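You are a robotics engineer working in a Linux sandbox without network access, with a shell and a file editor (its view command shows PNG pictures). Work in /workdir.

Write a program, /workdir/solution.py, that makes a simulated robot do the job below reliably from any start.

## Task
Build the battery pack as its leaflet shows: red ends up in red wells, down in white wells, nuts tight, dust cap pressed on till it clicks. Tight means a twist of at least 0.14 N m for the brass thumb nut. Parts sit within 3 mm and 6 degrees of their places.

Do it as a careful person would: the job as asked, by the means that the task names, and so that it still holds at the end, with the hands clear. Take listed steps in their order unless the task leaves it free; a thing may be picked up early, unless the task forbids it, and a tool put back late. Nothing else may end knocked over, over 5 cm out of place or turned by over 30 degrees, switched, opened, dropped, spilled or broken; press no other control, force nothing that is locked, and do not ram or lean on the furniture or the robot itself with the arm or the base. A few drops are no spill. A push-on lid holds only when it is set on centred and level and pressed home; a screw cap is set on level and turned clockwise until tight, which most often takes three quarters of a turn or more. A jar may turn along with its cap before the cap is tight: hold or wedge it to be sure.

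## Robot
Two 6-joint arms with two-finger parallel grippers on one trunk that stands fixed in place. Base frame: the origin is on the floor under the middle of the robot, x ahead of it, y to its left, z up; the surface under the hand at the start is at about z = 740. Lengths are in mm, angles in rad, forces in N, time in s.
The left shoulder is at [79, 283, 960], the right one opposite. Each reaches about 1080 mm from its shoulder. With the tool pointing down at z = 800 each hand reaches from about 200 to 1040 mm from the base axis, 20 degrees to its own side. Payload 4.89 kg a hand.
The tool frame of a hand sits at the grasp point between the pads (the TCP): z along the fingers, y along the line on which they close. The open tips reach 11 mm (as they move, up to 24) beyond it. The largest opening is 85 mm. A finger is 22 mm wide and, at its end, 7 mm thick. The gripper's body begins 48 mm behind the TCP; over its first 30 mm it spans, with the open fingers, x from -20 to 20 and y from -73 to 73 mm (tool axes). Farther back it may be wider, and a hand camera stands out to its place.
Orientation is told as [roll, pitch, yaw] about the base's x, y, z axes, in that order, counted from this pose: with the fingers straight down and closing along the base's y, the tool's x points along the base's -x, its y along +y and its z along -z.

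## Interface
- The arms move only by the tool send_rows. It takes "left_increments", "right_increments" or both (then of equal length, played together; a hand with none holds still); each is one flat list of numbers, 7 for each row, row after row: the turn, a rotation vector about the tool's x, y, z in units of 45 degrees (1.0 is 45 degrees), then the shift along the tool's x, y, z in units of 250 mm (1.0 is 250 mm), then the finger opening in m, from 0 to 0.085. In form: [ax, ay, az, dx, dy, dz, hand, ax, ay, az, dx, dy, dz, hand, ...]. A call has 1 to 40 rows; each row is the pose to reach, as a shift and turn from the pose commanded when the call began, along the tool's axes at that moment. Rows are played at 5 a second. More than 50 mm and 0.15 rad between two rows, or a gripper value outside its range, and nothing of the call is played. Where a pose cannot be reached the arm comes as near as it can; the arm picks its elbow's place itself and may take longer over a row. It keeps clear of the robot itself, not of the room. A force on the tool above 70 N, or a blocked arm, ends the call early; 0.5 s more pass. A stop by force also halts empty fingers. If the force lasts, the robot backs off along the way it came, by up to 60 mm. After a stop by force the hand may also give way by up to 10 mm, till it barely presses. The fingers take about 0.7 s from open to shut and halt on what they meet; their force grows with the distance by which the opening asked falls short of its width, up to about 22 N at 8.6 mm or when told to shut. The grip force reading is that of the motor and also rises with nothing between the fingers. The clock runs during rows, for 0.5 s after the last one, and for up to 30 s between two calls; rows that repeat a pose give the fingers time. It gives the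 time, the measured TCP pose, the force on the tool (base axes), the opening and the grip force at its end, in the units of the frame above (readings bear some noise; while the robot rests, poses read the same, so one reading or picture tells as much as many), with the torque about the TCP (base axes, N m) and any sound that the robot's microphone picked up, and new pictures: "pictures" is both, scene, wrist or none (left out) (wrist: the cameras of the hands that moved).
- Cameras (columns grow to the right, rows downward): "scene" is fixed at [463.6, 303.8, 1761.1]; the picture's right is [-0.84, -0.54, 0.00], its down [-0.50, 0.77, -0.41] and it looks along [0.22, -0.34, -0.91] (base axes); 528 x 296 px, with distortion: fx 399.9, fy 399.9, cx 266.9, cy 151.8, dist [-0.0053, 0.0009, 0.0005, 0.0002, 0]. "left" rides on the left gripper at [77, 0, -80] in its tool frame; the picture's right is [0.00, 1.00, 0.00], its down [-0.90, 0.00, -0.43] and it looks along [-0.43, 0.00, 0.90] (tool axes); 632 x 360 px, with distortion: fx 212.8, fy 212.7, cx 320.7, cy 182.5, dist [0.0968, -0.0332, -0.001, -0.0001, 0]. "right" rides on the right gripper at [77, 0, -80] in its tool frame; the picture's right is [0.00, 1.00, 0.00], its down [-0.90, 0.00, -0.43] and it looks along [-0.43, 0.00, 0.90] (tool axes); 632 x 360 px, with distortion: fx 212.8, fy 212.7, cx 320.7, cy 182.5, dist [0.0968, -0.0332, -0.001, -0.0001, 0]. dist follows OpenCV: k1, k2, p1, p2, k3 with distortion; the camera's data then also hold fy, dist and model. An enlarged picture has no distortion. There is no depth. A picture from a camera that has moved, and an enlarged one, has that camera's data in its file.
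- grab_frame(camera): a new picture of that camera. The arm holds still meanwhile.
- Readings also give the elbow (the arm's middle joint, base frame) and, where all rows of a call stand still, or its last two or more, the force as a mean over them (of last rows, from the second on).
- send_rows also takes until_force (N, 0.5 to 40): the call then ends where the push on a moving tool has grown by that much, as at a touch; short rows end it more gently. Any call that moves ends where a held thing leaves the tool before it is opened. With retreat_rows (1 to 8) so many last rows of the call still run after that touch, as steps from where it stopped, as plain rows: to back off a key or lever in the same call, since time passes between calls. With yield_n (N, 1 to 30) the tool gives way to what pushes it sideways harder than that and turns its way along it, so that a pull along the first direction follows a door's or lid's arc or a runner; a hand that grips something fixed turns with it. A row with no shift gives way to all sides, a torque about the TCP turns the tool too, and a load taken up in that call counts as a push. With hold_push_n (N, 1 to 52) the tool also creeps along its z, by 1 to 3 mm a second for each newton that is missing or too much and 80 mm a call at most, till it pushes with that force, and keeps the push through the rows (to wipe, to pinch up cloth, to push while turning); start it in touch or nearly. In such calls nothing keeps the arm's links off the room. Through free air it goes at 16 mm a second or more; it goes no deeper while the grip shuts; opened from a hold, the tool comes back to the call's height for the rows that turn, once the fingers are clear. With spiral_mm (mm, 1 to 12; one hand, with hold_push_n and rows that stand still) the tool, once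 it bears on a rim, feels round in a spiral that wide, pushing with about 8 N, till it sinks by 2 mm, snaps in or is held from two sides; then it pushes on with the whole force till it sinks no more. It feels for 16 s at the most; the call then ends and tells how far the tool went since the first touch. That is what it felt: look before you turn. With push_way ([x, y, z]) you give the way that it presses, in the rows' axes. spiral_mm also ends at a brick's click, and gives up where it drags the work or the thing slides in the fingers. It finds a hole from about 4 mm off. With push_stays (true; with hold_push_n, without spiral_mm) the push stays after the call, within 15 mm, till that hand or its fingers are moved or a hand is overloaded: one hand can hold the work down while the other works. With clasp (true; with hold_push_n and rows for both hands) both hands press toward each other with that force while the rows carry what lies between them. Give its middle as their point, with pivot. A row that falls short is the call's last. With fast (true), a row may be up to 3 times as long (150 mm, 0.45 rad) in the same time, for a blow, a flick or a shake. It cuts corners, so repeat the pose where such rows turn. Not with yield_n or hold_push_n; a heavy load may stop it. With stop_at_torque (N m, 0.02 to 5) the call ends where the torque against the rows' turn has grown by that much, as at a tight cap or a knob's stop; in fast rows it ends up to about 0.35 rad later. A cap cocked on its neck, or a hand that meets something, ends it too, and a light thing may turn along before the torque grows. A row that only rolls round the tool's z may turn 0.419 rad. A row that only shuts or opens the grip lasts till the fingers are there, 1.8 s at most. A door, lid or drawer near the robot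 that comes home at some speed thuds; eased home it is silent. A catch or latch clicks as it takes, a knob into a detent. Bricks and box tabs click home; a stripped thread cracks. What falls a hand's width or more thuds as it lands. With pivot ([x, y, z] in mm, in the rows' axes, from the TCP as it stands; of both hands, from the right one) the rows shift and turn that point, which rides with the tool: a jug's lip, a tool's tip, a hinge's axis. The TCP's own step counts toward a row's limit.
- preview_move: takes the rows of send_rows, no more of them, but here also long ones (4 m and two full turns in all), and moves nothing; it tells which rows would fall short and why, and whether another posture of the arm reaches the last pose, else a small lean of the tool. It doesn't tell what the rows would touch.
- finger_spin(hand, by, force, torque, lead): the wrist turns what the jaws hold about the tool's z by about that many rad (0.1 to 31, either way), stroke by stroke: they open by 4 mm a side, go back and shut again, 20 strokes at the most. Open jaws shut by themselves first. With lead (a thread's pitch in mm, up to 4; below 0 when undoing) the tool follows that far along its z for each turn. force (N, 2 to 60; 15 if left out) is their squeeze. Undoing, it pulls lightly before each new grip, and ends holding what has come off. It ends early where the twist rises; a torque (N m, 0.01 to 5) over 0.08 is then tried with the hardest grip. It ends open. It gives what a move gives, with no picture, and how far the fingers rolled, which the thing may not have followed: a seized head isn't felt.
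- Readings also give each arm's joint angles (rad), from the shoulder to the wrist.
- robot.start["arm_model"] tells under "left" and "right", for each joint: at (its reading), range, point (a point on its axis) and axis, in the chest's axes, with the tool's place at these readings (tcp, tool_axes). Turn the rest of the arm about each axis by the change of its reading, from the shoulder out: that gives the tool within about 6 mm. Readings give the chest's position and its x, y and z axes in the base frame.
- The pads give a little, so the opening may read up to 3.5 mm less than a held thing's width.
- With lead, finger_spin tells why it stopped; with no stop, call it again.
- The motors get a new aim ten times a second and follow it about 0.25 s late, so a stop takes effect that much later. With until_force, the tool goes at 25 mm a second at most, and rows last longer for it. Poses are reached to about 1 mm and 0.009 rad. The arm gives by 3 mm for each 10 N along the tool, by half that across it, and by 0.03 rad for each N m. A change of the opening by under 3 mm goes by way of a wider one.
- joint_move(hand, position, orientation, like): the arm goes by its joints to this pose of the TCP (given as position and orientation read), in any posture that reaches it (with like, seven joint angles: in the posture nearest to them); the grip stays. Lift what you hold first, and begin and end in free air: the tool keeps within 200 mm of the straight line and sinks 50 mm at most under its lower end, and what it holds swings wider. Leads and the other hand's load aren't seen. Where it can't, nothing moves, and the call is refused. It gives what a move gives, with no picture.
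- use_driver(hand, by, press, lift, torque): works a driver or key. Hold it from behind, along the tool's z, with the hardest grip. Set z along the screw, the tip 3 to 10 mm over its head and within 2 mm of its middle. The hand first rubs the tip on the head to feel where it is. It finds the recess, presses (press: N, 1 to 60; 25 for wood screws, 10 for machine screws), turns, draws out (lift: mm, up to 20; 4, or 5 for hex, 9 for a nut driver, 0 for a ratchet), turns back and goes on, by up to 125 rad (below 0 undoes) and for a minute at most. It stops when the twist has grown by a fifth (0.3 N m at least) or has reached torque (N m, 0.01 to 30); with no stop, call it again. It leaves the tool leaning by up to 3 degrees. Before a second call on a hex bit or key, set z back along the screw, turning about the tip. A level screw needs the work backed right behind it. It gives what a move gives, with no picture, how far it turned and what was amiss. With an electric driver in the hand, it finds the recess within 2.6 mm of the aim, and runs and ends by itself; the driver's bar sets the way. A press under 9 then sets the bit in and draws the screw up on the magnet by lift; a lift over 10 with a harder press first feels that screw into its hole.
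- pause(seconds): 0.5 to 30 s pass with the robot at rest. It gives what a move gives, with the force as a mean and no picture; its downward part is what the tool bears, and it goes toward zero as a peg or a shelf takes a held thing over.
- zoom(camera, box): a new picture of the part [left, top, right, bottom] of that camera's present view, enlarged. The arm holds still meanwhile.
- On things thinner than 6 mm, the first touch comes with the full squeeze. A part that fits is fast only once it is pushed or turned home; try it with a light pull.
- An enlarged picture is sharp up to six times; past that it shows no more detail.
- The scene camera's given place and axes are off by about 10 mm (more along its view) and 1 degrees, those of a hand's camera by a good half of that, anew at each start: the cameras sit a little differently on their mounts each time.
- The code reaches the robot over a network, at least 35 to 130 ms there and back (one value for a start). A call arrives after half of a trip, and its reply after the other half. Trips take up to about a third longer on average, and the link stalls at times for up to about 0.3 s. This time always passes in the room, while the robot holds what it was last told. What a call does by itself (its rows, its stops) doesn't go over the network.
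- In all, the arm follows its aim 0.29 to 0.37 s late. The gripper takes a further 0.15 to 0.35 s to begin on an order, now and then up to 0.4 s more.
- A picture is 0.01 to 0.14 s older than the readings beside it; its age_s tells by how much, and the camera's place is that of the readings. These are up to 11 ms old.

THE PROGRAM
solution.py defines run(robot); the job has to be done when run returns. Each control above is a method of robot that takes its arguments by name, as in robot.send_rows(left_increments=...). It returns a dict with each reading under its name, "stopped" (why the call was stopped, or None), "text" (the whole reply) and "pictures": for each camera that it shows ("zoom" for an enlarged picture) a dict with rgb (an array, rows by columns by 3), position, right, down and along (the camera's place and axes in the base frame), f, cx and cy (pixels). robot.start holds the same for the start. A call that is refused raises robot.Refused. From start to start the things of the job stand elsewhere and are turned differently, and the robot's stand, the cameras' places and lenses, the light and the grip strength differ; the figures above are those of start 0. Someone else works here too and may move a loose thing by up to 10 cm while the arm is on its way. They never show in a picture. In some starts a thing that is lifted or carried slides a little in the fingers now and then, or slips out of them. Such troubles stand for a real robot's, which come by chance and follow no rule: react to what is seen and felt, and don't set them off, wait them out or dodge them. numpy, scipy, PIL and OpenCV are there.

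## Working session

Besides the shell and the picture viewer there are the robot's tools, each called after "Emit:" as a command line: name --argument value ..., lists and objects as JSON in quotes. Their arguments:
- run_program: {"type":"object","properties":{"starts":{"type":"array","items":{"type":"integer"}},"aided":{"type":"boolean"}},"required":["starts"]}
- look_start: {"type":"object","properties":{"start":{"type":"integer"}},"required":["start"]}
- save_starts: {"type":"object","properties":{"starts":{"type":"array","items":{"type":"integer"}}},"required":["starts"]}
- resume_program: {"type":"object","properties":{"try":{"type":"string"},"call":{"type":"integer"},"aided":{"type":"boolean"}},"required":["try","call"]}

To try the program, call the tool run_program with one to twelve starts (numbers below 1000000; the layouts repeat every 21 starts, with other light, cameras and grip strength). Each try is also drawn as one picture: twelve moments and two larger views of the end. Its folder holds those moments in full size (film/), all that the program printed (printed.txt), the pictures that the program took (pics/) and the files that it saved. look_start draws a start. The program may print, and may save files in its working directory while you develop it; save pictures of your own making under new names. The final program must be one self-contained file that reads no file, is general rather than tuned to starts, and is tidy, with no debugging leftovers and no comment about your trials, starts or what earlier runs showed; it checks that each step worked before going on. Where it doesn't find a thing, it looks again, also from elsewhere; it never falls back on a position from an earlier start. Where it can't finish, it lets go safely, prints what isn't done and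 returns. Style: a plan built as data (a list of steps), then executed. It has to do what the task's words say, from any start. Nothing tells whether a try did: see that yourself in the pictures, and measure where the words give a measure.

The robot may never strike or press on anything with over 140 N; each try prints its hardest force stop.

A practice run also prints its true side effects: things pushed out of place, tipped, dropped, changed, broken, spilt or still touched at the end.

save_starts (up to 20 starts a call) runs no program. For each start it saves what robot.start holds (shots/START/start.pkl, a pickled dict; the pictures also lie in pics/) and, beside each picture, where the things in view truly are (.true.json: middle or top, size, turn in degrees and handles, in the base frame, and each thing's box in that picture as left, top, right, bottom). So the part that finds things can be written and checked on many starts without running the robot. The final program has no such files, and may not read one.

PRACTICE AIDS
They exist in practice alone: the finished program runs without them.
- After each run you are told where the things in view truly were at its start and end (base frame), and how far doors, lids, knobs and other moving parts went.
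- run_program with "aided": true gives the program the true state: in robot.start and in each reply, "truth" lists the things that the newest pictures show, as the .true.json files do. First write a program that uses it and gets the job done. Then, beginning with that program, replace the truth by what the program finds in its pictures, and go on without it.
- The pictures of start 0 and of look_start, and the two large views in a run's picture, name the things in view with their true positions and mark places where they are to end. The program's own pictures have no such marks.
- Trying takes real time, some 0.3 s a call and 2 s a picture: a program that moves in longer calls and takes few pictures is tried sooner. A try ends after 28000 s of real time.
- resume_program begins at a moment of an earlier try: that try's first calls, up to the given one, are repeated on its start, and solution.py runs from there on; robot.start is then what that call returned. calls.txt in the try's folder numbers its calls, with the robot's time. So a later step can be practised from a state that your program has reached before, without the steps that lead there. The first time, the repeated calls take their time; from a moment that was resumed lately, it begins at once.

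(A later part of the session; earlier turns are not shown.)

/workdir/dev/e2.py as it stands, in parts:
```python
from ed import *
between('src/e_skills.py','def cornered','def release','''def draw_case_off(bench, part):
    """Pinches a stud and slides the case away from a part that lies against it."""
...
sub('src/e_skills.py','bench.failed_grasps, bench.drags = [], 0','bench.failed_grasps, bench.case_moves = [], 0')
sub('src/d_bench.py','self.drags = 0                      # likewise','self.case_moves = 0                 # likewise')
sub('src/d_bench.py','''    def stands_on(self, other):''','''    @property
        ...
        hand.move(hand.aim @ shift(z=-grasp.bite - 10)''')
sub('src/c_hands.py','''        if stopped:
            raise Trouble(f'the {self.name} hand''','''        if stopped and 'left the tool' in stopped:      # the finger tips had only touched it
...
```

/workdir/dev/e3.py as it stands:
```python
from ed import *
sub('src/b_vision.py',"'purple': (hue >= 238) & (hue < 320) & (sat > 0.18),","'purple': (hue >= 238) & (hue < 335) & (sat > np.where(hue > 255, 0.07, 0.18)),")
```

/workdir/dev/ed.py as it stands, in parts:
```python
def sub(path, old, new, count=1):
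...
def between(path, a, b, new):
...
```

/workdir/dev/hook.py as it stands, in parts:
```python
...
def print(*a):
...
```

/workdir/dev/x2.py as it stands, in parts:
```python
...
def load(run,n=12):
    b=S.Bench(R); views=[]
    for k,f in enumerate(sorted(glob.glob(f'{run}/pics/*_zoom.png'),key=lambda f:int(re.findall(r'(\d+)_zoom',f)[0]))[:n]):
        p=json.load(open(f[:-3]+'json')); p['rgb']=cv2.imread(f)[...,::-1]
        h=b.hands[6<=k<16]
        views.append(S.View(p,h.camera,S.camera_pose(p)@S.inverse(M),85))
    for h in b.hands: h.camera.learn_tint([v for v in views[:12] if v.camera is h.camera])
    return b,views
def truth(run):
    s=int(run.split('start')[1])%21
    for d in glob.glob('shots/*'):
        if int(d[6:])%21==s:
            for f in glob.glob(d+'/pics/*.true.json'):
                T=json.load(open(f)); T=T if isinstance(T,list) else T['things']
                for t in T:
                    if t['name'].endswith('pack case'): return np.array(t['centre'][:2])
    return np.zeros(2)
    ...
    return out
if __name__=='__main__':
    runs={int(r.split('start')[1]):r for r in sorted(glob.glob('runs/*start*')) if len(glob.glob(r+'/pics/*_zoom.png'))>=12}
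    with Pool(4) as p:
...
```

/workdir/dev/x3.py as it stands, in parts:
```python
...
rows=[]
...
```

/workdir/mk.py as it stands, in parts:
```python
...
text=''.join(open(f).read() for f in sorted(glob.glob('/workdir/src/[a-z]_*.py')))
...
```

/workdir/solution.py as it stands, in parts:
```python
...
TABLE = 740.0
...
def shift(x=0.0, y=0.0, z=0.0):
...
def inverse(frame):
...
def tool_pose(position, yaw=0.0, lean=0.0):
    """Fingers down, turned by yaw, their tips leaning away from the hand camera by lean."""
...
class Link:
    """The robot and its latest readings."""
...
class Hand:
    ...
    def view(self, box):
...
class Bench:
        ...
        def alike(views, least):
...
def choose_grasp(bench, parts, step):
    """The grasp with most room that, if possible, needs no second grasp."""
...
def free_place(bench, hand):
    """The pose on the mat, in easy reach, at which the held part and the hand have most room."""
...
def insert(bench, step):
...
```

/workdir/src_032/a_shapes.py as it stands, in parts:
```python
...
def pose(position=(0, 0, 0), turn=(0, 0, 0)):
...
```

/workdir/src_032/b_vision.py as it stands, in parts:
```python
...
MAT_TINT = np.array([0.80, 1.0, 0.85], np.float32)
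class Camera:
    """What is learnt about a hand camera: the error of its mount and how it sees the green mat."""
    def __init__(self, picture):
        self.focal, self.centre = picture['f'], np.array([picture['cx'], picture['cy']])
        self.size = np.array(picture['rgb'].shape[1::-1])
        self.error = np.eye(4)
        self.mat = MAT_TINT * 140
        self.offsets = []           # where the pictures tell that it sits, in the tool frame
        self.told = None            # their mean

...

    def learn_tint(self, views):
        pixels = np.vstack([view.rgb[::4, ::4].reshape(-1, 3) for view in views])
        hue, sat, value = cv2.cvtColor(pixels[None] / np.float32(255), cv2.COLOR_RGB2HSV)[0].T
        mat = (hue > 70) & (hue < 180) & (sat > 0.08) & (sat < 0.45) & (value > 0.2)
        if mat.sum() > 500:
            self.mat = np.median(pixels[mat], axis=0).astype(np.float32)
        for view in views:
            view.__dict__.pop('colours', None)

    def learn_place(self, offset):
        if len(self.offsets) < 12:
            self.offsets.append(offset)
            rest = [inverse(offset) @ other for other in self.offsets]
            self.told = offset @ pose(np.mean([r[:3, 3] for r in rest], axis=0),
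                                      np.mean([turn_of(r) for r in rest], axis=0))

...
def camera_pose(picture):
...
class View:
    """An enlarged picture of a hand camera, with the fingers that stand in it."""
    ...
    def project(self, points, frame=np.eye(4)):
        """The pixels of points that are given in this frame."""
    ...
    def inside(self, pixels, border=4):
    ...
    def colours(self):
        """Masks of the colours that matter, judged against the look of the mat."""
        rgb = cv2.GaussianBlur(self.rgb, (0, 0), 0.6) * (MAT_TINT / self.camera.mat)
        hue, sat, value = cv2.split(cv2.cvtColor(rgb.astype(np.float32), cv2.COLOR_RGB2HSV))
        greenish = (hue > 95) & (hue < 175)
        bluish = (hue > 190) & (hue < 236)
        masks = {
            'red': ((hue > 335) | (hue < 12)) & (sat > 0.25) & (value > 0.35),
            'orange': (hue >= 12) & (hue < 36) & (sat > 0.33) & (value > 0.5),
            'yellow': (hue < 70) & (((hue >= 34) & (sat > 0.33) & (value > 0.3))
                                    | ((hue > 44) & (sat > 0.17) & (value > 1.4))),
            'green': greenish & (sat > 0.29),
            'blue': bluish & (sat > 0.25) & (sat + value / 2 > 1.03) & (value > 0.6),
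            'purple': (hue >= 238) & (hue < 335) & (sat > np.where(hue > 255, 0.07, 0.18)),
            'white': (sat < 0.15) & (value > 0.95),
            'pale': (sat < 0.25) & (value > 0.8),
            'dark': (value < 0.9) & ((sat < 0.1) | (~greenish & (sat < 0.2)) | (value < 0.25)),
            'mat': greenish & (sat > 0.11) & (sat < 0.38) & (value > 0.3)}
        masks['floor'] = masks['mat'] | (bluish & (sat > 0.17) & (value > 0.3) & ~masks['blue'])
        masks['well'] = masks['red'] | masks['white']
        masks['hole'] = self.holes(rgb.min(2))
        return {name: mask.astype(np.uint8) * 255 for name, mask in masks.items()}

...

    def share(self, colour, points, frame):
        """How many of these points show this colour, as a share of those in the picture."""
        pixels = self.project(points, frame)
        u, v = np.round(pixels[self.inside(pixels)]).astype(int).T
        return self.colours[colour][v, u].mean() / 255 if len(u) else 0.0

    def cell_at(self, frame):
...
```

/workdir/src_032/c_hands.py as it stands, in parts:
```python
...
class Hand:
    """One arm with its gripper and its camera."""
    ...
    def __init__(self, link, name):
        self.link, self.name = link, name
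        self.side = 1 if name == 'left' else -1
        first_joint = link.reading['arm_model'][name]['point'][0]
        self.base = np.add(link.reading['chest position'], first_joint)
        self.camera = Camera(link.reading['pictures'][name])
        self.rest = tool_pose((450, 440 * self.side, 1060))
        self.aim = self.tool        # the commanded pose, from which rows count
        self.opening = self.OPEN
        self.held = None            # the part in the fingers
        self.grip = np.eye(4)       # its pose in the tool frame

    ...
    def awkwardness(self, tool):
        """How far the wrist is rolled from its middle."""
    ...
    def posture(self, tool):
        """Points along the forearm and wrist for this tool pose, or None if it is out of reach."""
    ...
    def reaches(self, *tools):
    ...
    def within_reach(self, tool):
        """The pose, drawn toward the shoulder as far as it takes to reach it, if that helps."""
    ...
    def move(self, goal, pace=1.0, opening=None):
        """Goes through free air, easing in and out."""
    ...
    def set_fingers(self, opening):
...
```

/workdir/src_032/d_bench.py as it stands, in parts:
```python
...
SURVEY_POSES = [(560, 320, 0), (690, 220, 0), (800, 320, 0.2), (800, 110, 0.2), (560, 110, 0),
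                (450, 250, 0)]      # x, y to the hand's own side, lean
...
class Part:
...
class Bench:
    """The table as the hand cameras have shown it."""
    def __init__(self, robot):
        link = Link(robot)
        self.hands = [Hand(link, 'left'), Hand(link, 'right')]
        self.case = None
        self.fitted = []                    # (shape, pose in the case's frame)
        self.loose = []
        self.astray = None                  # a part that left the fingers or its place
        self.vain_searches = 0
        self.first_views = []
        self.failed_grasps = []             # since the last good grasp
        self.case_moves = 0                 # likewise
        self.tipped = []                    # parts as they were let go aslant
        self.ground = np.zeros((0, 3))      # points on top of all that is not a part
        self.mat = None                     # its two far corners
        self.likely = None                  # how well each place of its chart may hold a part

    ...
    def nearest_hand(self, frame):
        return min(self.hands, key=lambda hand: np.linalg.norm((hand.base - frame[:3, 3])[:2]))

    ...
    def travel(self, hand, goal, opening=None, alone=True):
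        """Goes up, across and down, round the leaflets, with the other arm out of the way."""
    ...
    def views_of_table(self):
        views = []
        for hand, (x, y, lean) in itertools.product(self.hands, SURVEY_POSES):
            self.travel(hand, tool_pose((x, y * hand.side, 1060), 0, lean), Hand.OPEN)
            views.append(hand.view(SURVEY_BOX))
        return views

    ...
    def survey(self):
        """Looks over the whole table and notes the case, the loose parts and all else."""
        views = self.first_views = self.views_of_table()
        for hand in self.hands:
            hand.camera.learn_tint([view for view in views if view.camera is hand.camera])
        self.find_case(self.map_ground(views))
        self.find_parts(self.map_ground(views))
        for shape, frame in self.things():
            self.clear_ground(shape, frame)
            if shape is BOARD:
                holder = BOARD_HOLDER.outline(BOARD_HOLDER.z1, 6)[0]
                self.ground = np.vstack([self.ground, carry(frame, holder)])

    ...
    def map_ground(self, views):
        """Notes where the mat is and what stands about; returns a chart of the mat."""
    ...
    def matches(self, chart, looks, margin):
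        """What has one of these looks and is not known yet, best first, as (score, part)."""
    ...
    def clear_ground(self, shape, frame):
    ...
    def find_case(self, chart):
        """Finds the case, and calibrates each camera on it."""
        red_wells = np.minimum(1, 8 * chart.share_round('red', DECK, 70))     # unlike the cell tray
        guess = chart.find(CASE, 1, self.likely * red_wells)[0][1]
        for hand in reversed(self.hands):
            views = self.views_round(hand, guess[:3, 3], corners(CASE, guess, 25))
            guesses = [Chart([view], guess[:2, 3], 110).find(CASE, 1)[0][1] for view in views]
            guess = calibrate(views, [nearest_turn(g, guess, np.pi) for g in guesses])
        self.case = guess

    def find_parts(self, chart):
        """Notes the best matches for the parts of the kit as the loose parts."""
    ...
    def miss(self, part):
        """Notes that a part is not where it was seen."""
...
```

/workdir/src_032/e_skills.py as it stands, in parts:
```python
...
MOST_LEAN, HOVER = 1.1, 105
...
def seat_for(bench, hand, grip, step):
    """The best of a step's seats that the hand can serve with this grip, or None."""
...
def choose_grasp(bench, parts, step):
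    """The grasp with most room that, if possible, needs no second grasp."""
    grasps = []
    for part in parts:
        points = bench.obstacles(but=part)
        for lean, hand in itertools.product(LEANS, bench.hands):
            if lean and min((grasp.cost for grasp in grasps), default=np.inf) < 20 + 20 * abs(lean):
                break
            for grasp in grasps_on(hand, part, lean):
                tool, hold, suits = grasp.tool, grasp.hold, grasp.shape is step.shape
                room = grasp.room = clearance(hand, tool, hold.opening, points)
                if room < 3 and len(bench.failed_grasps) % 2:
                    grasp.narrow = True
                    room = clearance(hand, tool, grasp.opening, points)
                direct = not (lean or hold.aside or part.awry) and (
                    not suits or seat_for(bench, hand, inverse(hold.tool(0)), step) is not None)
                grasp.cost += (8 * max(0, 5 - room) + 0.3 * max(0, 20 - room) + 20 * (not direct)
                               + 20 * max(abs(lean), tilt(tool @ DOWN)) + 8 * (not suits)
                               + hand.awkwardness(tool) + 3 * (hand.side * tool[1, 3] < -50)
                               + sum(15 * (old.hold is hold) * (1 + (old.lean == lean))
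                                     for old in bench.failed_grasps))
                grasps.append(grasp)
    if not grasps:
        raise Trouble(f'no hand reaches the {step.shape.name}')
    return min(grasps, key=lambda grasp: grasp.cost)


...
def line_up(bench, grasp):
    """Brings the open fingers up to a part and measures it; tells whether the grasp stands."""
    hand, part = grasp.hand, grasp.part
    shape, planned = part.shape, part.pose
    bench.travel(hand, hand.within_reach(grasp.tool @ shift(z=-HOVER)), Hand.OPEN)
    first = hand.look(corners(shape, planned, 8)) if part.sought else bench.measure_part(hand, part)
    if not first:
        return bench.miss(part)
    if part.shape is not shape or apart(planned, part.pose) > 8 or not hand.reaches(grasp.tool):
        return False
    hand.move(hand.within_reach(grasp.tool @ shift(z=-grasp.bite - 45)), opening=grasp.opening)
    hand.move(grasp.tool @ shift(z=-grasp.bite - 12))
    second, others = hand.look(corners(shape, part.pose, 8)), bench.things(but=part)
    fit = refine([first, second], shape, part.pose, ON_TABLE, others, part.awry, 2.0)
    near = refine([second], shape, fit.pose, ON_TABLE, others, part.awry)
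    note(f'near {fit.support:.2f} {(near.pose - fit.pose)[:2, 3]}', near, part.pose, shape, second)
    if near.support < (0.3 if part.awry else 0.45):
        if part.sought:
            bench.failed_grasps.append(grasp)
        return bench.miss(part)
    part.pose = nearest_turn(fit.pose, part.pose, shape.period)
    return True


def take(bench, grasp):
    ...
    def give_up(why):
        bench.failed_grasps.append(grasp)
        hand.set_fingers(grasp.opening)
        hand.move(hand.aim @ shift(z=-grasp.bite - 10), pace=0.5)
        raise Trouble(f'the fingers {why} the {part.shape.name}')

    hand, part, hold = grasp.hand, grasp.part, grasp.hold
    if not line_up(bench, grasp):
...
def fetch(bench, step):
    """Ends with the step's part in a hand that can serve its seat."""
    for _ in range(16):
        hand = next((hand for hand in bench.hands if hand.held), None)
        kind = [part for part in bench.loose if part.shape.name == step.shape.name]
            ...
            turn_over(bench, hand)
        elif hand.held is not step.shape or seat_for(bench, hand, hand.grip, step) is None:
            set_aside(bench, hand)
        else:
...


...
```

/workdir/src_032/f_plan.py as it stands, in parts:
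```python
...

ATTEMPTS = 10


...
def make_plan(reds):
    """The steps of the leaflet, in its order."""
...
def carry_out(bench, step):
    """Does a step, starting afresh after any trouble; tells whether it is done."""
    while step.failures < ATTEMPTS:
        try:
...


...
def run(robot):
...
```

View /workdir/v/fail.png

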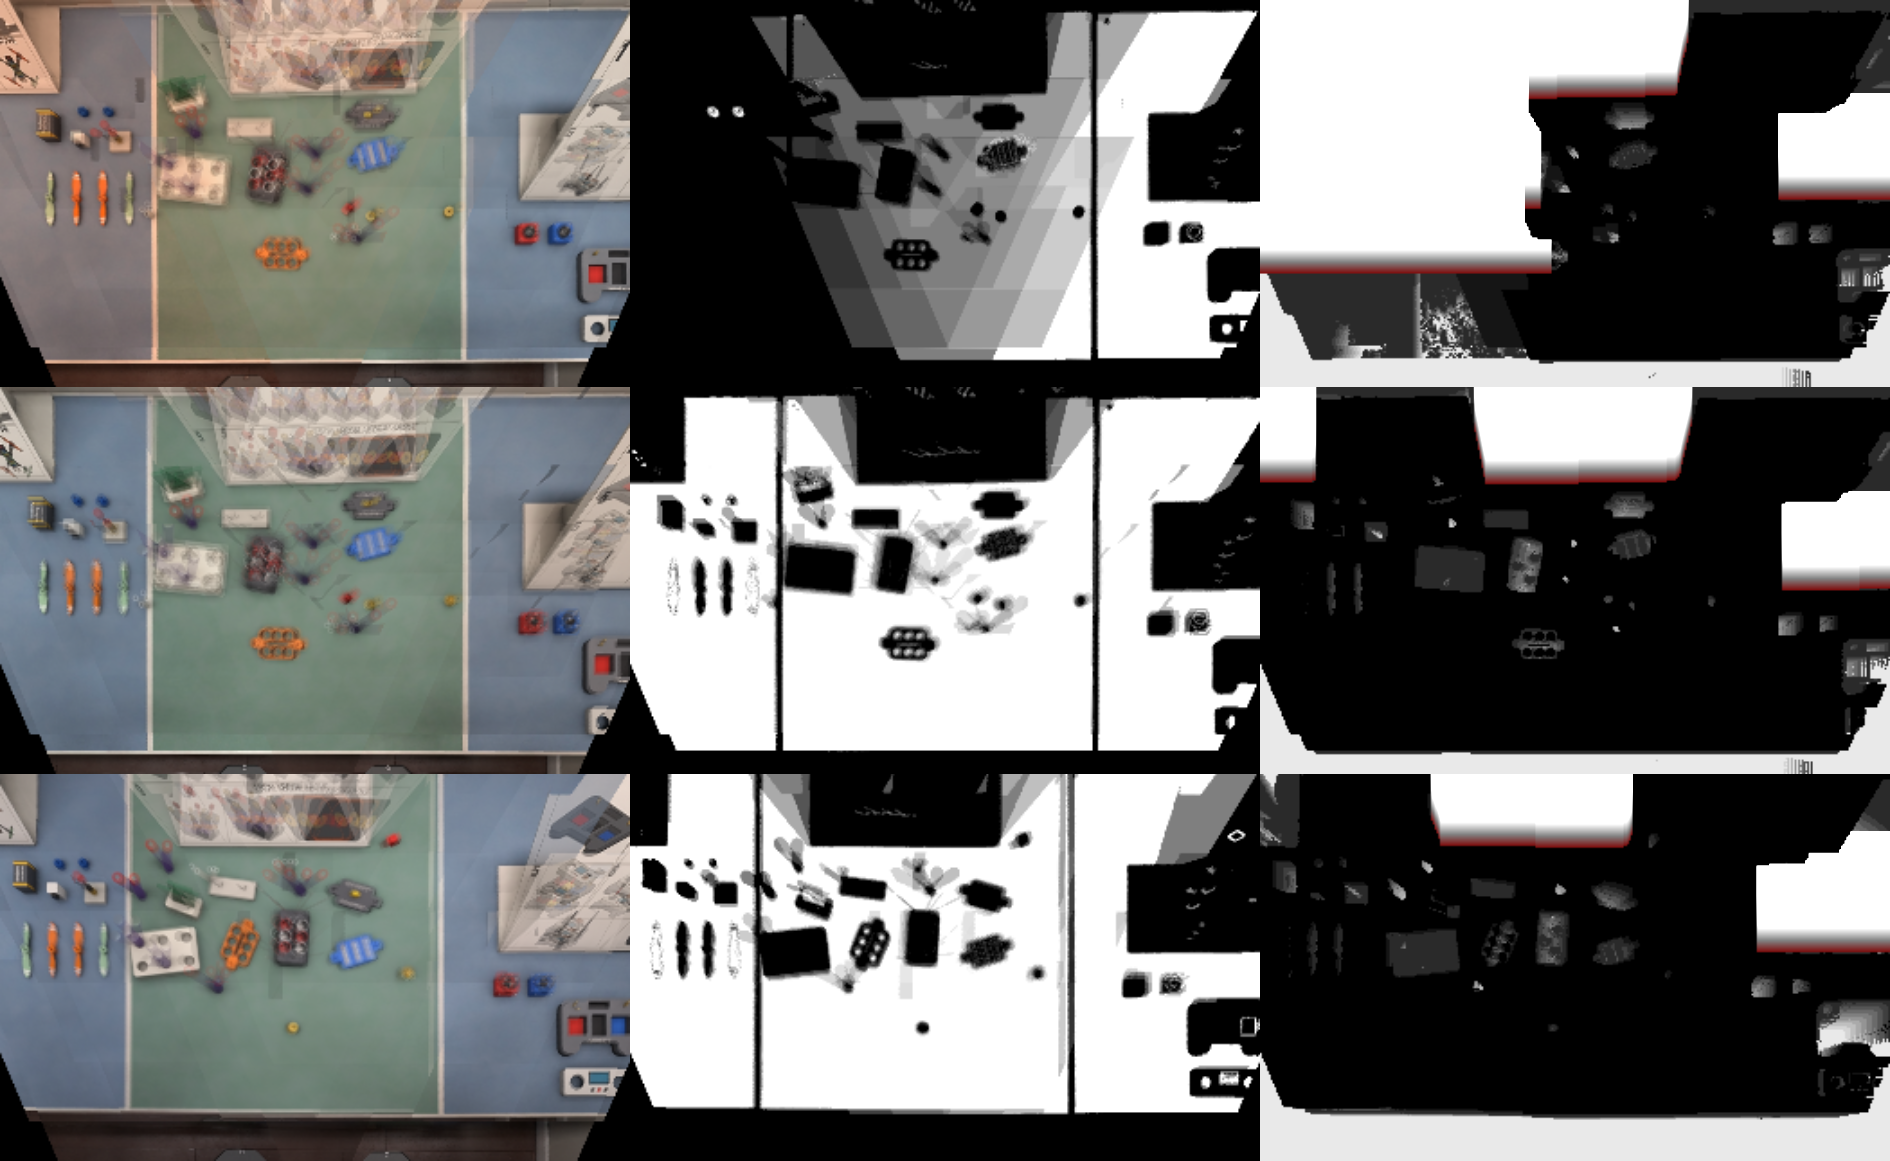

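```bash
cd /workdir; python3 - <<'E'
import sys; sys.path.insert(0,'dev')
from ed import sub, between
between('src/b_vision.py',"    def learn_tint(self, views):","    def learn_place(",'''    def learn_tint(self, views):
        """Takes the mat's colour first from the middle of the table, then from all that is alike."""
        middle = np.array(list(itertools.product(range(450, 850, 8), range(-200, 200, 8), [TABLE])))
        self.mat = np.median(np.vstack([view.rgb[view.pixels_of(middle)] for view in views]), 0)
        pixels = np.vstack([view.rgb[::4, ::4].reshape(-1, 3) for view in views])
        balanced = np.float32(pixels[None] * MAT_TINT / np.maximum(self.mat, 1))
        hue, sat, value = cv2.cvtColor(balanced, cv2.COLOR_RGB2HSV)[0].T
        mat = (hue > 70) & (hue < 180) & (sat > 0.08) & (sat < 0.45) & (value > 0.37)
        self.mat = np.median(pixels[mat], axis=0).astype(np.float32)

''')
sub('src/b_vision.py','''    def share(self, colour, points, frame):
        """How many of these points show this colour, as a share of those in the picture."""
        pixels = self.project(points, frame)
        u, v = np.round(pixels[self.inside(pixels)]).astype(int).T
        return self.colours[colour][v, u].mean() / 255 if len(u) else 0.0
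''','''    def pixels_of(self, points, frame=np.eye(4)):
        """The rows and the columns of those of these points that are in the picture."""
        pixels = self.project(points, frame)
        return tuple(np.round(pixels[self.inside(pixels)]).astype(int).T[::-1])

    def share(self, colour, points, frame):
        """How many of these points show this colour, as a share of those in the picture."""
        shown = self.colours[colour][self.pixels_of(points, frame)]
        return shown.mean() / 255 if len(shown) else 0.0
''')
E
python3 mk.py; awk 'length>100' solution.py
cat > dev/x4.py <<'E'
import sys; sys.path.insert(0,'dev')
from x2 import *
# tint of every start's first pictures
out=[]
for d in sorted(glob.glob('shots/*/pics'))+sorted(glob.glob('runs/03[12]*/pics'))+sorted(glob.glob('runs/029*/pics')):
    for n in ('left','right'):
        p=json.load(open(f'{d}/000_{n}.json')); p['rgb']=cv2.imread(f'{d}/000_{n}.png')[...,::-1]
        c=S.Camera(p); v=S.View(p,c,S.camera_pose(p)@S.inverse(M),85); c.learn_tint([v])
        out.append((round(float(c.mat[0]/c.mat[1]),2),round(float(c.mat[2]/c.mat[1]),2),int(c.mat[1]),re.findall(r'(\d+)/pics',d)[0]+n[0]))
out=list({o[3]:o for o in out}.values())
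for k in range(3):
    o=sorted(out,key=lambda a:a[k]); print(o[:5],'...',o[-5:])
E
python3 dev/x4.py; python3 dev/x3.py 032_start58 031_start37 032_start57; OMP_NUM_THREADS=1 python3 dev/x2.py | cut -c6-32 | paste - - - -; grep -n "colours\[\|MAT_TINT\|camera.mat\|\.rgb" src/*.py | cut -c1-150
```

```text
2220 lines
        """Takes the mat's colour first from the middle of the table, then from all that is alike."""
[(0.75, 0.96, 120, '209l'), (0.78, 0.95, 128, '209r'), (0.78, 0.92, 126, '31l'), (0.78, 0.91, 134, '21r'), (0.78, 0.93, 118, '108r')] ... [(0.92, 0.88, 143, '8r'), (0.93, 0.81, 138, '208l'), (0.94, 0.87, 149, '25l'), (1.0, 1.0, 255, '25r'), (1.04, 0.78, 121, '58l')]
[(1.04, 0.78, 121, '58l'), (0.93, 0.81, 138, '208l'), (0.86, 0.83, 133, '5l'), (0.86, 0.83, 137, '5r'), (0.87, 0.85, 155, '0l')] ... [(0.82, 0.94, 120, '7l'), (0.81, 0.94, 129, '7r'), (0.78, 0.95, 128, '209r'), (0.75, 0.96, 120, '209l'), (1.0, 1.0, 255, '25r')]
[(0.82, 0.91, 65, '102r'), (0.81, 0.89, 80, '217r'), (0.83, 0.88, 103, '215r'), (0.85, 0.87, 112, '106l'), (0.84, 0.89, 113, '200r')] ... [(0.85, 0.87, 163, '200l'), (0.83, 0.9, 163, '206l'), (0.88, 0.91, 170, '107r'), (0.81, 0.93, 173, '3l'), (1.0, 1.0, 255, '25r')]
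032_start58 (array([ 360., -328.]), array([1140.,  348.])) [array([135., 129., 102.], dtype=float32), array([119., 140., 124.], dtype=float32)]
031_start37 (array([ 352., -328.]), array([1136.,  356.])) [array([115., 137., 123.], dtype=float32), array([113., 129., 113.], dtype=float32)]
032_start57 (array([ 404., -272.]), array([1156.,  404.])) [array([110., 130., 120.], dtype=float32), array([121., 140., 127.], dtype=float32)]
027_start32 | 0.437* 0.121 	031_start35 | 0.484* 0.069 	028_start36 | 0.454* 0.082 	031_start37 | 0.459* 0.163 
027_start39 | 0.494* 0.061 	031_start31 | 0.443* 0.107 	031_start38 | 0.569* 0.079 	031_start40 | 0.416* 0.052 
031_start101 | 0.583* 0.076	029_start102 | 0.492* 0.070	031_start103 | 0.449* 0.058	031_start104 | 0.431* 0.063
031_start105 | 0.405* 0.052	029_start106 | 0.382* 0.065	031_start107 | 0.428* 0.058	029_start108 | 0.370* 0.063
032_start21 | 0.400* 0.047 	032_start22 | 0.279* 0.092 	032_start23 | 0.298* 0.059 	032_start24 | 0.355* 0.054 
032_start25 | 0.150* 0.048 	032_start26 | 0.428* 0.067 	032_start27 | 0.441* 0.052 	032_start28 | 0.456* 0.077 
032_start29 | 0.396* 0.053 	032_start51 | 0.424* 0.068 	032_start57 | 0.312* 0.071 	032_start58 | 0.396* 0.130 
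src/a_shapes.py:253:            colours[level & (prism.distance(points) < 0)] = prism.colour
src/a_shapes.py:283:        return points[some], colours[some], normals[some]
src/b_vision.py:5:MAT_TINT = np.array([0.80, 1.0, 0.85], np.float32)
src/b_vision.py:15:        self.mat = MAT_TINT * 140
src/b_vision.py:33:        self.mat = np.median(np.vstack([view.rgb[view.pixels_of(middle)] for view in views]), 0)
src/b_vision.py:34:        pixels = np.vstack([view.rgb[::4, ::4].reshape(-1, 3) for view in views])
src/b_vision.py:35:        balanced = np.float32(pixels[None] * MAT_TINT / np.maximum(self.mat, 1))
src/b_vision.py:62:        self.rgb = np.ascontiguousarray(picture['rgb'])
src/b_vision.py:84:        size = np.array(self.rgb.shape[1::-1])
src/b_vision.py:99:        return cv2.GaussianBlur(np.sqrt(self.rgb / np.float32(255)), (0, 0), 0.8)
src/b_vision.py:104:        rgb = cv2.GaussianBlur(self.rgb, (0, 0), 0.6) * (MAT_TINT / self.camera.mat)
src/b_vision.py:146:        mask = np.full(self.rgb.shape[:2], 255, np.uint8)
src/b_vision.py:166:        shown = self.colours[colour][self.pixels_of(points, frame)]
src/b_vision.py:371:            votes = sum(self.lay(view, view.open_pixels & view.colours[colour] if colour
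src/b_vision.py:390:            mask = np.bitwise_or.reduce([view.colours[colour] for colour in colours])
src/b_vision.py:488:        seen, explained = view.colours[colour], np.zeros(view.rgb.shape[:2], np.uint8)
```

```bash
cd /workdir; sed -i 's/"""Takes the mat.s colour first from the middle of the table, then from all that is alike."""/"""Takes the mat'"'"'s colour from the middle of the table, then from all that is alike."""/' src/b_vision.py; python3 mk.py; cat > dev/x5.py <<'E'
import sys; sys.path.insert(0,'dev')
from x2 import *
def things(run):
    s=int(run.split('start')[1])%21; out={}
    for d in glob.glob('shots/*'):
        if int(d[6:])%21==s:
            for f in glob.glob(d+'/pics/*.true.json'):
                T=json.load(open(f)); T=T if isinstance(T,list) else T['things']
                for t in T: out[t['name'],*np.round(np.array(t['centre'][:2])/8)]=t
    return list(out.values())
def one(run):
    b,views=load(run); chart=b.map_ground(views); T=things(run)
    c=[t for t in T if t['name'].endswith('pack case')][0]
    b.case=S.pose((*c['centre'][:2],740),(0,0,np.radians(c['yaw'])))
    out=run[5:]
    for looks,count in S.KIT:
        m=b.matches(chart,looks,6); b.loose+=[p for s,p in m[:count] if s>0.1]
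        bad=[p for s,p in m[:count] if min([np.linalg.norm(p.pose[:2,3]-t['centre'][:2]) for t in T if t['name'].endswith(p.shape.name)]+[99])>18]
        out+=f" {looks[0].name[-4:]} {m[count-1][0]:.2f}/{m[count][0]:.2f}{'!'*len(bad)}"
    return out
if __name__=='__main__':
    runs={int(r.split('start')[1]):r for r in sorted(glob.glob('runs/*start*')) if len(glob.glob(r+'/pics/*_zoom.png'))>=12}
    with Pool(2) as p:
        for l in p.map(one,[r for s,r in runs.items() if s!=25]): print(l.replace('0.','.'))
    b,views=load('runs/032_start58'); ims=[]
    col=dict(mat=(60,90,60),dark=(0,0,0),pale=(170,170,170),white=(255,255,255),red=(255,0,0),orange=(255,130,0),yellow=(255,255,0),green=(0,255,0),blue=(0,0,255),purple=(200,0,255))
    for v in (views[1],views[4],views[9]):
        bal=np.uint8((v.rgb*(S.MAT_TINT/v.camera.mat)*140).clip(0,255)); m=np.zeros_like(bal)+np.uint8((90,90,130))
        for k,c in col.items(): m[v.colours[k]>0]=c
        ims.append(np.vstack([bal,m]))
    cv2.imwrite('v/fail.png',np.hstack(ims)[...,::-1])
E
time OMP_NUM_THREADS=1 python3 dev/x5.py
```

```text
2220 lines
027_start32 grid .53/.18 oard .39/.08 lid .51/.48 oard .27/.13 cell .20/.07  cap .68/.19  nut .70/.18 eeve .37/.13
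031_start35 grid .53/.17 oard .73/.10 lid .71/.48 oard .22/.09 cell .26/.11  cap .70/.08  nut .67/.33 eeve .42/.16
028_start36 grid .61/.20 oard .44/.08 lid .58/.48 oard .31/.15 cell .37/.11  cap .54/.19  nut .43/.20 eeve .28/.16
031_start37 grid .65/.19 oard .58/.08 lid .65/.48 oard .39/.16 cell .39/.12  cap .72/.10  nut .79/.13 eeve .59/.24
027_start39 grid .46/.17 oard .47/.08 lid .60/.46 oard .35/.13 cell .23/.09  cap .62/.20  nut .42/.15 eeve .59/.13
031_start31 grid .57/.19 oard .58/.09 lid .55/.47 oard .34/.19 cell .29/.12  cap .63/.07  nut .64/.24 eeve .40/.15
031_start38 grid .63/.20 oard .48/.08 lid .80/.48 oard .40/.19 cell .24/.09  cap .71/.07  nut .39/.12 eeve .37/.11
031_start40 grid .32/.13 oard .23/.06 lid .52/.48 oard .31/.17 cell .14/.09  cap .54/.15  nut .34/.11 eeve .14/.13!
031_start101 grid .69/.20 oard .58/.10 lid .71/.48 oard .28/.12 cell .21/.10  cap .48/.06  nut .37/.12 eeve .32/.14
029_start102 grid .72/.20 oard .59/.10 lid .66/.47 oard .31/.14 cell .32/.11  cap .72/.15  nut .55/.21 eeve .70/.18
031_start103 grid .31/.14 oard .33/.07 lid .69/.47 oard .29/.18 cell .19/.08  cap .58/.18  nut .52/.18 eeve .17/.12
031_start104 grid .41/.15 oard .47/.08 lid .42/.40! oard .24/.11 cell .22/.09  cap .73/.10  nut .48/.43 eeve .30/.19
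031_start105 grid .44/.16 oard .49/.07 lid .71/.48 oard .26/.15 cell .29/.11  cap .67/.08  nut .60/.13 eeve .42/.15
029_start106 grid .56/.18 oard .56/.08 lid .68/.48 oard .34/.13 cell .24/.12  cap .68/.14  nut .77/.09 eeve .24/.14
031_start107 grid .38/.16 oard .52/.08 lid .55/.47 oard .29/.15 cell .32/.12  cap .71/.18  nut .50/.20 eeve .32/.16
029_start108 grid .54/.18 oard .48/.07 lid .70/.48 oard .18/.10 cell .16/.06  cap .81/.23  nut .61/.16 eeve .15/.13
032_start21 grid .40/.16 oard .61/.09 lid .69/.48 oard .29/.13 cell .26/.12  cap .54/.08  nut .52/.10 eeve .36/.15
032_start22 grid .52/.16 oard .36/.07 lid .48/.48! oard .35/.19 cell .19/.11  cap .56/.12  nut .28/.21 eeve .25/.24!
032_start23 grid .48/.14 oard .47/.08 lid .51/.34 oard .27/.12 cell .17/.11  cap .76/.28  nut .44/.12 eeve .23/.16
032_start24 grid .47/.15 oard .49/.07 lid .65/.40 oard .32/.17 cell .19/.08  cap .82/.15  nut .41/.13 eeve .21/.10
032_start26 grid .65/.20 oard .51/.09 lid .54/.48 oard .28/.16 cell .27/.12  cap .82/.06  nut .71/.19 eeve .52/.17
032_start27 grid .49/.18 oard .74/.09 lid .63/.48 oard .30/.11 cell .27/.14  cap .72/.08  nut .64/.15 eeve .55/.19
032_start28 grid .62/.19 oard .57/.09 lid .62/.46 oard .30/.13 cell .25/.08  cap .60/.07  nut .53/.13 eeve .18/.13
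032_start29 grid .39/.16 oard .30/.06 lid .62/.42 oard .28/.19 cell .25/.16  cap .62/.18  nut .45/.39 eeve .35/.24
032_start51 grid .67/.19 oard .39/.08 lid .58/.48 oard .35/.15 cell .19/.07  cap .75/.07  nut .66/.19 eeve .43/.09
032_start57 grid .34/.13 oard .38/.06 lid .61/.46 oard .22/.17! cell .23/.16  cap .48/.23  nut .40/.14 eeve .22/.20
032_start58 grid .47/.16 oard .23/.06 lid .47/.42 oard .42/.15 cell .32/.11  cap .52/.13  nut .46/.14 eeve .31/.24!
real	0m50.088s
user	1m24.124s
sys	0m7.310s
```

View /workdir/v/fail.png

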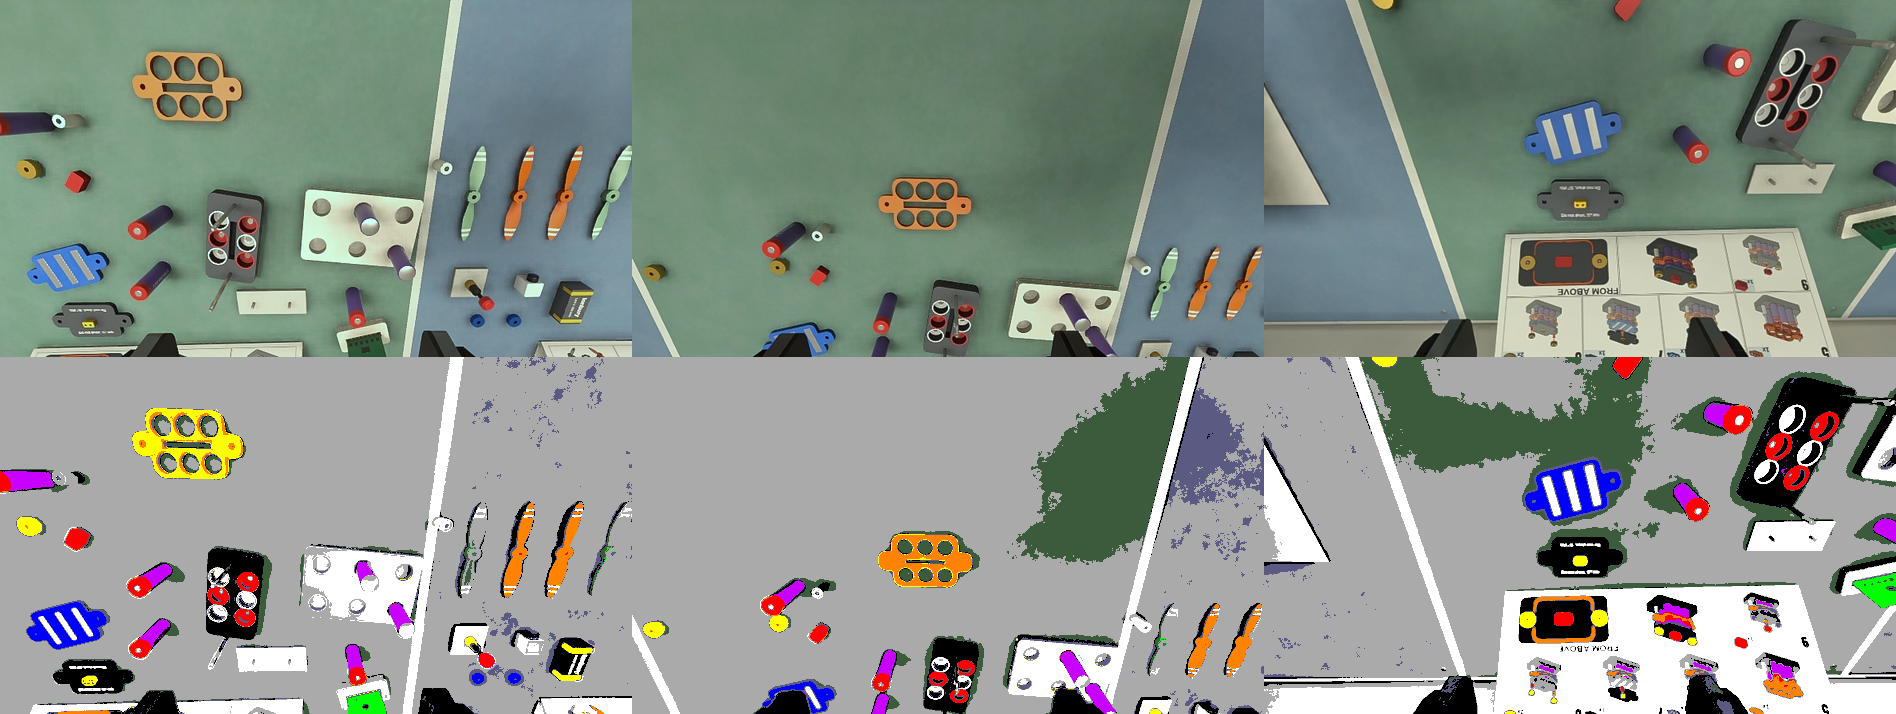

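```bash
cd /workdir; python3 - <<'E'
import sys; sys.path.insert(0,'dev')
from ed import sub, between
sub('src/b_vision.py',"""        self.error = np.eye(4)
        self.mat = MAT""","""        self.dazzled = np.median(picture['rgb']) > 215
        self.error = np.eye(4)
        self.mat = MAT""")
sub('src/b_vision.py',"""        bluish = (hue > 190) & (hue < 236)
""","""        bluish = (hue > 190) & (hue < 236)
        orange_end = np.where(self.rgb[..., 0] > 248, 42, 36)       # clipped red shifts the hue
""")
sub('src/b_vision.py',"(hue >= 12) & (hue < 36) &","(hue >= 12) & (hue < orange_end) &")
sub('src/c_hands.py',"""        self.rest = tool_pose((450, 440 * self.side, 1060))
""","""        ahead, aside = (330, 640) if self.camera.dazzled else (450, 440)
        self.rest = tool_pose((ahead, aside * self.side, 1060))
""")
sub('src/d_bench.py',"""        self.case = None
""","""        self.seeing = [hand for hand in self.hands if not hand.camera.dazzled] or self.hands
        self.case = None
""")
sub('src/d_bench.py',"return min(self.hands, key=lambda hand: np.linalg.norm((hand.base","return min(self.seeing, key=lambda hand: np.linalg.norm((hand.base")
sub('src/d_bench.py',"""        for hand, (x, y, lean) in itertools.product(self.hands, SURVEY_POSES):
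            self.travel(hand, tool_pose((x, y * hand.side, 1060), 0, lean), Hand.OPEN)
""","""        for side, (x, y, lean) in itertools.product((1, -1), SURVEY_POSES):
            tool = tool_pose((x, y * side, 1060), 0, lean)
            hand = self.nearest_hand(tool)
            self.travel(hand, hand.within_reach(tool), Hand.OPEN)
""")
sub('src/d_bench.py',"""        for hand in self.hands:
            hand.camera.learn_tint""","""        for hand in self.seeing:
            hand.camera.learn_tint""")
sub('src/d_bench.py',"for hand in reversed(self.hands):","for hand in reversed(self.seeing):")
sub('src/e_skills.py',"""                direct = not (lean or hold.aside or part.awry) and (""","""                blind = hand not in bench.seeing
                direct = not (lean or hold.aside or part.awry or blind) and (""")
sub('src/e_skills.py',"""+ hand.awkwardness(tool) + 3 * (hand.side * tool[1, 3] < -50)
                               + sum(15 * (old.hold is hold) * (1 + (old.lean == lean))
                                     for old in bench.failed_grasps))""","""+ hand.awkwardness(tool) + 3 * (hand.side * tool[1, 3] < -50)
                               + sum(15 * (old.hold is hold) * (1 + (old.lean == lean))
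                                     for old in bench.failed_grasps) + 12 * blind)""")
sub('src/e_skills.py',"""shift(z=-HOVER)), Hand.OPEN)
    first =""","""shift(z=-HOVER)), Hand.OPEN)
    if hand not in bench.seeing:        # it goes by what the other camera has shown
        hand.set_fingers(grasp.opening)
        return True
    first =""")
sub('src/e_skills.py',"""        hand.move(hand.aim @ shift(z=-grasp.bite - 10), pace=0.5)
""","""        hand.move(hand.aim @ shift(z=-grasp.bite - 10), pace=0.5)
        if hand not in bench.seeing:
            bench.miss(part)
""")
sub('src/e_skills.py',"""        elif hand.held is not step.shape or seat_for(bench, hand, hand.grip, step) is None:
""","""        elif (hand.held is not step.shape or hand not in bench.seeing
              or seat_for(bench, hand, hand.grip, step) is None):
""")
E
grep -n "\.hands\|nearest_hand" src/*.py | cut -c1-140; grep -n "^SETBACKS" src/*.py; python3 mk.py; awk 'length>100' solution.py; python3 - <<'E'
import sys; sys.path.insert(0,'/workdir/dev')
from x2 import *
b=S.Bench(R)
for h in b.hands:
    print(h.name,h.reaches(S.tool_pose((330,640*h.side,1060))),h.posture(S.tool_pose((330,640*h.side,1060))).round()[[0,2,-1]].tolist())
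    for side in (1,-1):
        print([h.within_reach(S.tool_pose((x,y*side,1060),0,l))[:2,3].round().tolist() for x,y,l in S.SURVEY_POSES])
E
grep -h " real " runs/02[6-9]*/log.txt | cut -c1-60 | paste - - - -
```

```text
src/d_bench.py:69:        self.hands = [Hand(link, 'left'), Hand(link, 'right')]
src/d_bench.py:70:        self.seeing = [hand for hand in self.hands if not hand.camera.dazzled] or self.hands
src/d_bench.py:97:        return self.hands[hand is self.hands[0]]
src/d_bench.py:109:    def nearest_hand(self, frame):
src/d_bench.py:148:            hand = self.nearest_hand(tool)
src/d_bench.py:238:        views = self.views_round(self.nearest_hand(pose(middle)), middle, box)
src/d_bench.py:321:        hand = self.nearest_hand(self.case)
src/e_skills.py:154:        for lean, hand in itertools.product(LEANS, bench.hands):
src/e_skills.py:374:        hand = next((hand for hand in bench.hands if hand.held), None)
src/e_skills.py:502:        hand = bench.nearest_hand(bench.case)
src/e_skills.py:522:    hand = bench.nearest_hand(bench.case)
src/e_skills.py:569:    hand = bench.nearest_hand(bench.case)
src/f_plan.py:61:    for hand in bench.hands:
src/f_plan.py:64:    for hand in bench.hands:
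src/f_plan.py:101:    for hand in bench.hands * 2:
src/a_shapes.py:34:SETBACKS = (Trouble, ValueError, cv2.error)     # the latter two: pictures that cannot be worked out
2233 lines
left True [[330.0, 640.0, 1302.0], [165.0, 615.0, 1302.0], [-19.0, 272.0, 1351.0]]
[[560.0, 320.0], [690.0, 220.0], [800.0, 320.0], [800.0, 110.0], [560.0, 110.0], [450.0, 250.0]]
[[530.0, -276.0], [652.0, -182.0], [682.0, -202.0], [785.0, -99.0], [560.0, -110.0], [450.0, -250.0]]
right True [[330.0, -640.0, 1302.0], [165.0, -615.0, 1302.0], [-19.0, -272.0, 1350.0]]
[[530.0, 276.0], [652.0, 182.0], [682.0, 202.0], [785.0, 99.0], [560.0, 110.0], [450.0, 250.0]]
[[560.0, -320.0], [690.0, -220.0], [800.0, -320.0], [800.0, -110.0], [560.0, -110.0], [450.0, -250.0]]
 421.7 c131 real 432 cpu 30	 418.7 c140 real 433 cpu 30	 433.0 c131 real 440 cpu 32	1040.3 c436 real 1016 cpu 99
 636.2 c199 real 635 cpu 18	 696.9 c219 real 706 cpu 18	1166.5 c510 real 1074 cpu 116	1348.4 c565 real 1184 cpu 143
1789.8 c771 real 2132 cpu 54	2037.1 c922 real 2461 cpu 73	2411.0 c1093 real 2771 cpu 116	3819.4 c1738 real 3376 cpu 380
1743.0 c781 real 2048 cpu 51	1940.0 c911 real 2217 cpu 68	1410.5 c630 real 1782 cpu 31	1988.2 c851 real 2389 cpu 88
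1488.8 c650 real 1855 cpu 31	1389.7 c631 real 1731 cpu 31	1537.3 c674 real 1942 cpu 32	1814.3 c830 real 2248 cpu 83
1434.7 c637 real 1871 cpu 31	1793.8 c807 real 2309 cpu 53	1891.2 c844 real 2286 cpu 83	
```

```bash
cd /workdir; python3 - <<'E'
import sys; sys.path.insert(0,'dev')
from ed import sub, between
sub('src/f_plan.py',"ATTEMPTS = 10\n","ATTEMPTS, LATE_ATTEMPTS, LATE = 10, 2, 3000     # at a step, before and after so many seconds\n")
sub('src/f_plan.py',"while step.failures < ATTEMPTS:","while step.failures < (ATTEMPTS if bench.link.reading['time_s'] < LATE else LATE_ATTEMPTS):")
sub('src/d_bench.py',"""        link = Link(robot)
        self.hands = [Hand(link, 'left'), Hand(link, 'right')]""","""        self.link = Link(robot)
        self.hands = [Hand(self.link, 'left'), Hand(self.link, 'right')]""")
E
python3 mk.py; awk 'length>100' solution.py
cat > dev/x6.py <<'E'
import sys; sys.path.insert(0,'dev')
from x5 import *
# dry check of the one-eyed planning with true places
for run,blind in (('runs/031_start104',1),('runs/032_start23',0),('runs/032_start57',1)):
    b,views=load(run); chart=b.map_ground(views); T=things(run)
    c=[t for t in T if t['name'].endswith('pack case')][0]
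    b.case=S.pose((*c['centre'][:2],740),(0,0,np.radians(c['yaw'])))
    b.find_parts(chart)
    for s,f in b.things(): b.clear_ground(s,f)
    b.seeing=[b.hands[1-blind]]
    out=[]
    for step in S.make_plan([True]*6)[5:]:
        if step.skill not in (S.insert,S.screw_on,S.press_on): continue
        g=S.choose_grasp(b,[p for p in b.loose if p.shape is step.shape],step)
        b.loose.remove(g.part); h=g.hand; h.held=g.shape; h.grip=S.inverse(g.hold.tool(g.lean))
        txt=f'{step.text[:7]} {h.name[0]} {g.lean}'
        if h not in b.seeing or S.seat_for(b,h,h.grip,step) is None:
            p=S.Part(g.shape,S.free_place(b,h)); g2=S.choose_grasp(b,[p],step)
            txt+=f' -> {p.pose[:2,3].round()} {g2.hand.name[0]} {g2.lean} {S.seat_for(b,g2.hand,S.inverse(g2.hold.tool(g2.lean)),step) is not None}'
        h.held=None; out.append(txt)
    print(run,'blind',b.hands[blind].name,out)
E
OMP_NUM_THREADS=1 timeout 200 python3 dev/x6.py
```

```text
2233 lines
runs/031_start104 blind right ['cell 6 l 0', 'monitor l 0', 'sleeve  l 0', 'sleeve  l 0', 'cell gr l 0', 'contact r 0 -> [570.  21.] l 0 True', 'lid r 0 -> [570.  21.] l 0 True', 'thumb n l 0.3 -> [595.  -4.] l 0 True', 'thumb n r 0 -> [595.  -4.] l 0 True', 'dust ca r 0 -> [595.  -4.] l 0 True']
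runs/032_start23 blind left ['cell 6 r 0', 'monitor l 0 -> [480.  19.] r 0 True', 'sleeve  r 0', 'sleeve  r 0', 'cell gr r 0', 'contact r 0', 'lid r 0', 'thumb n r 0', 'thumb n r 0', 'dust ca r 0']
runs/032_start57 blind right ['cell 6 l 0', 'monitor l 0', 'sleeve  l 0.3 -> [624. -27.] l 0 True', 'sleeve  l -0.3 -> [624. -27.] l 0 True', 'cell gr l 0', 'contact l 0', 'lid r 0 -> [649. -77.] l 0 True', 'thumb n l 0', 'thumb n l 0', 'dust ca r 0.3 -> [599.  -2.] l 0 True']
```

```bash
cd /workdir; cp -r src src_033; cp solution.py dev/clean_033.py
```

```text
(no output)
```

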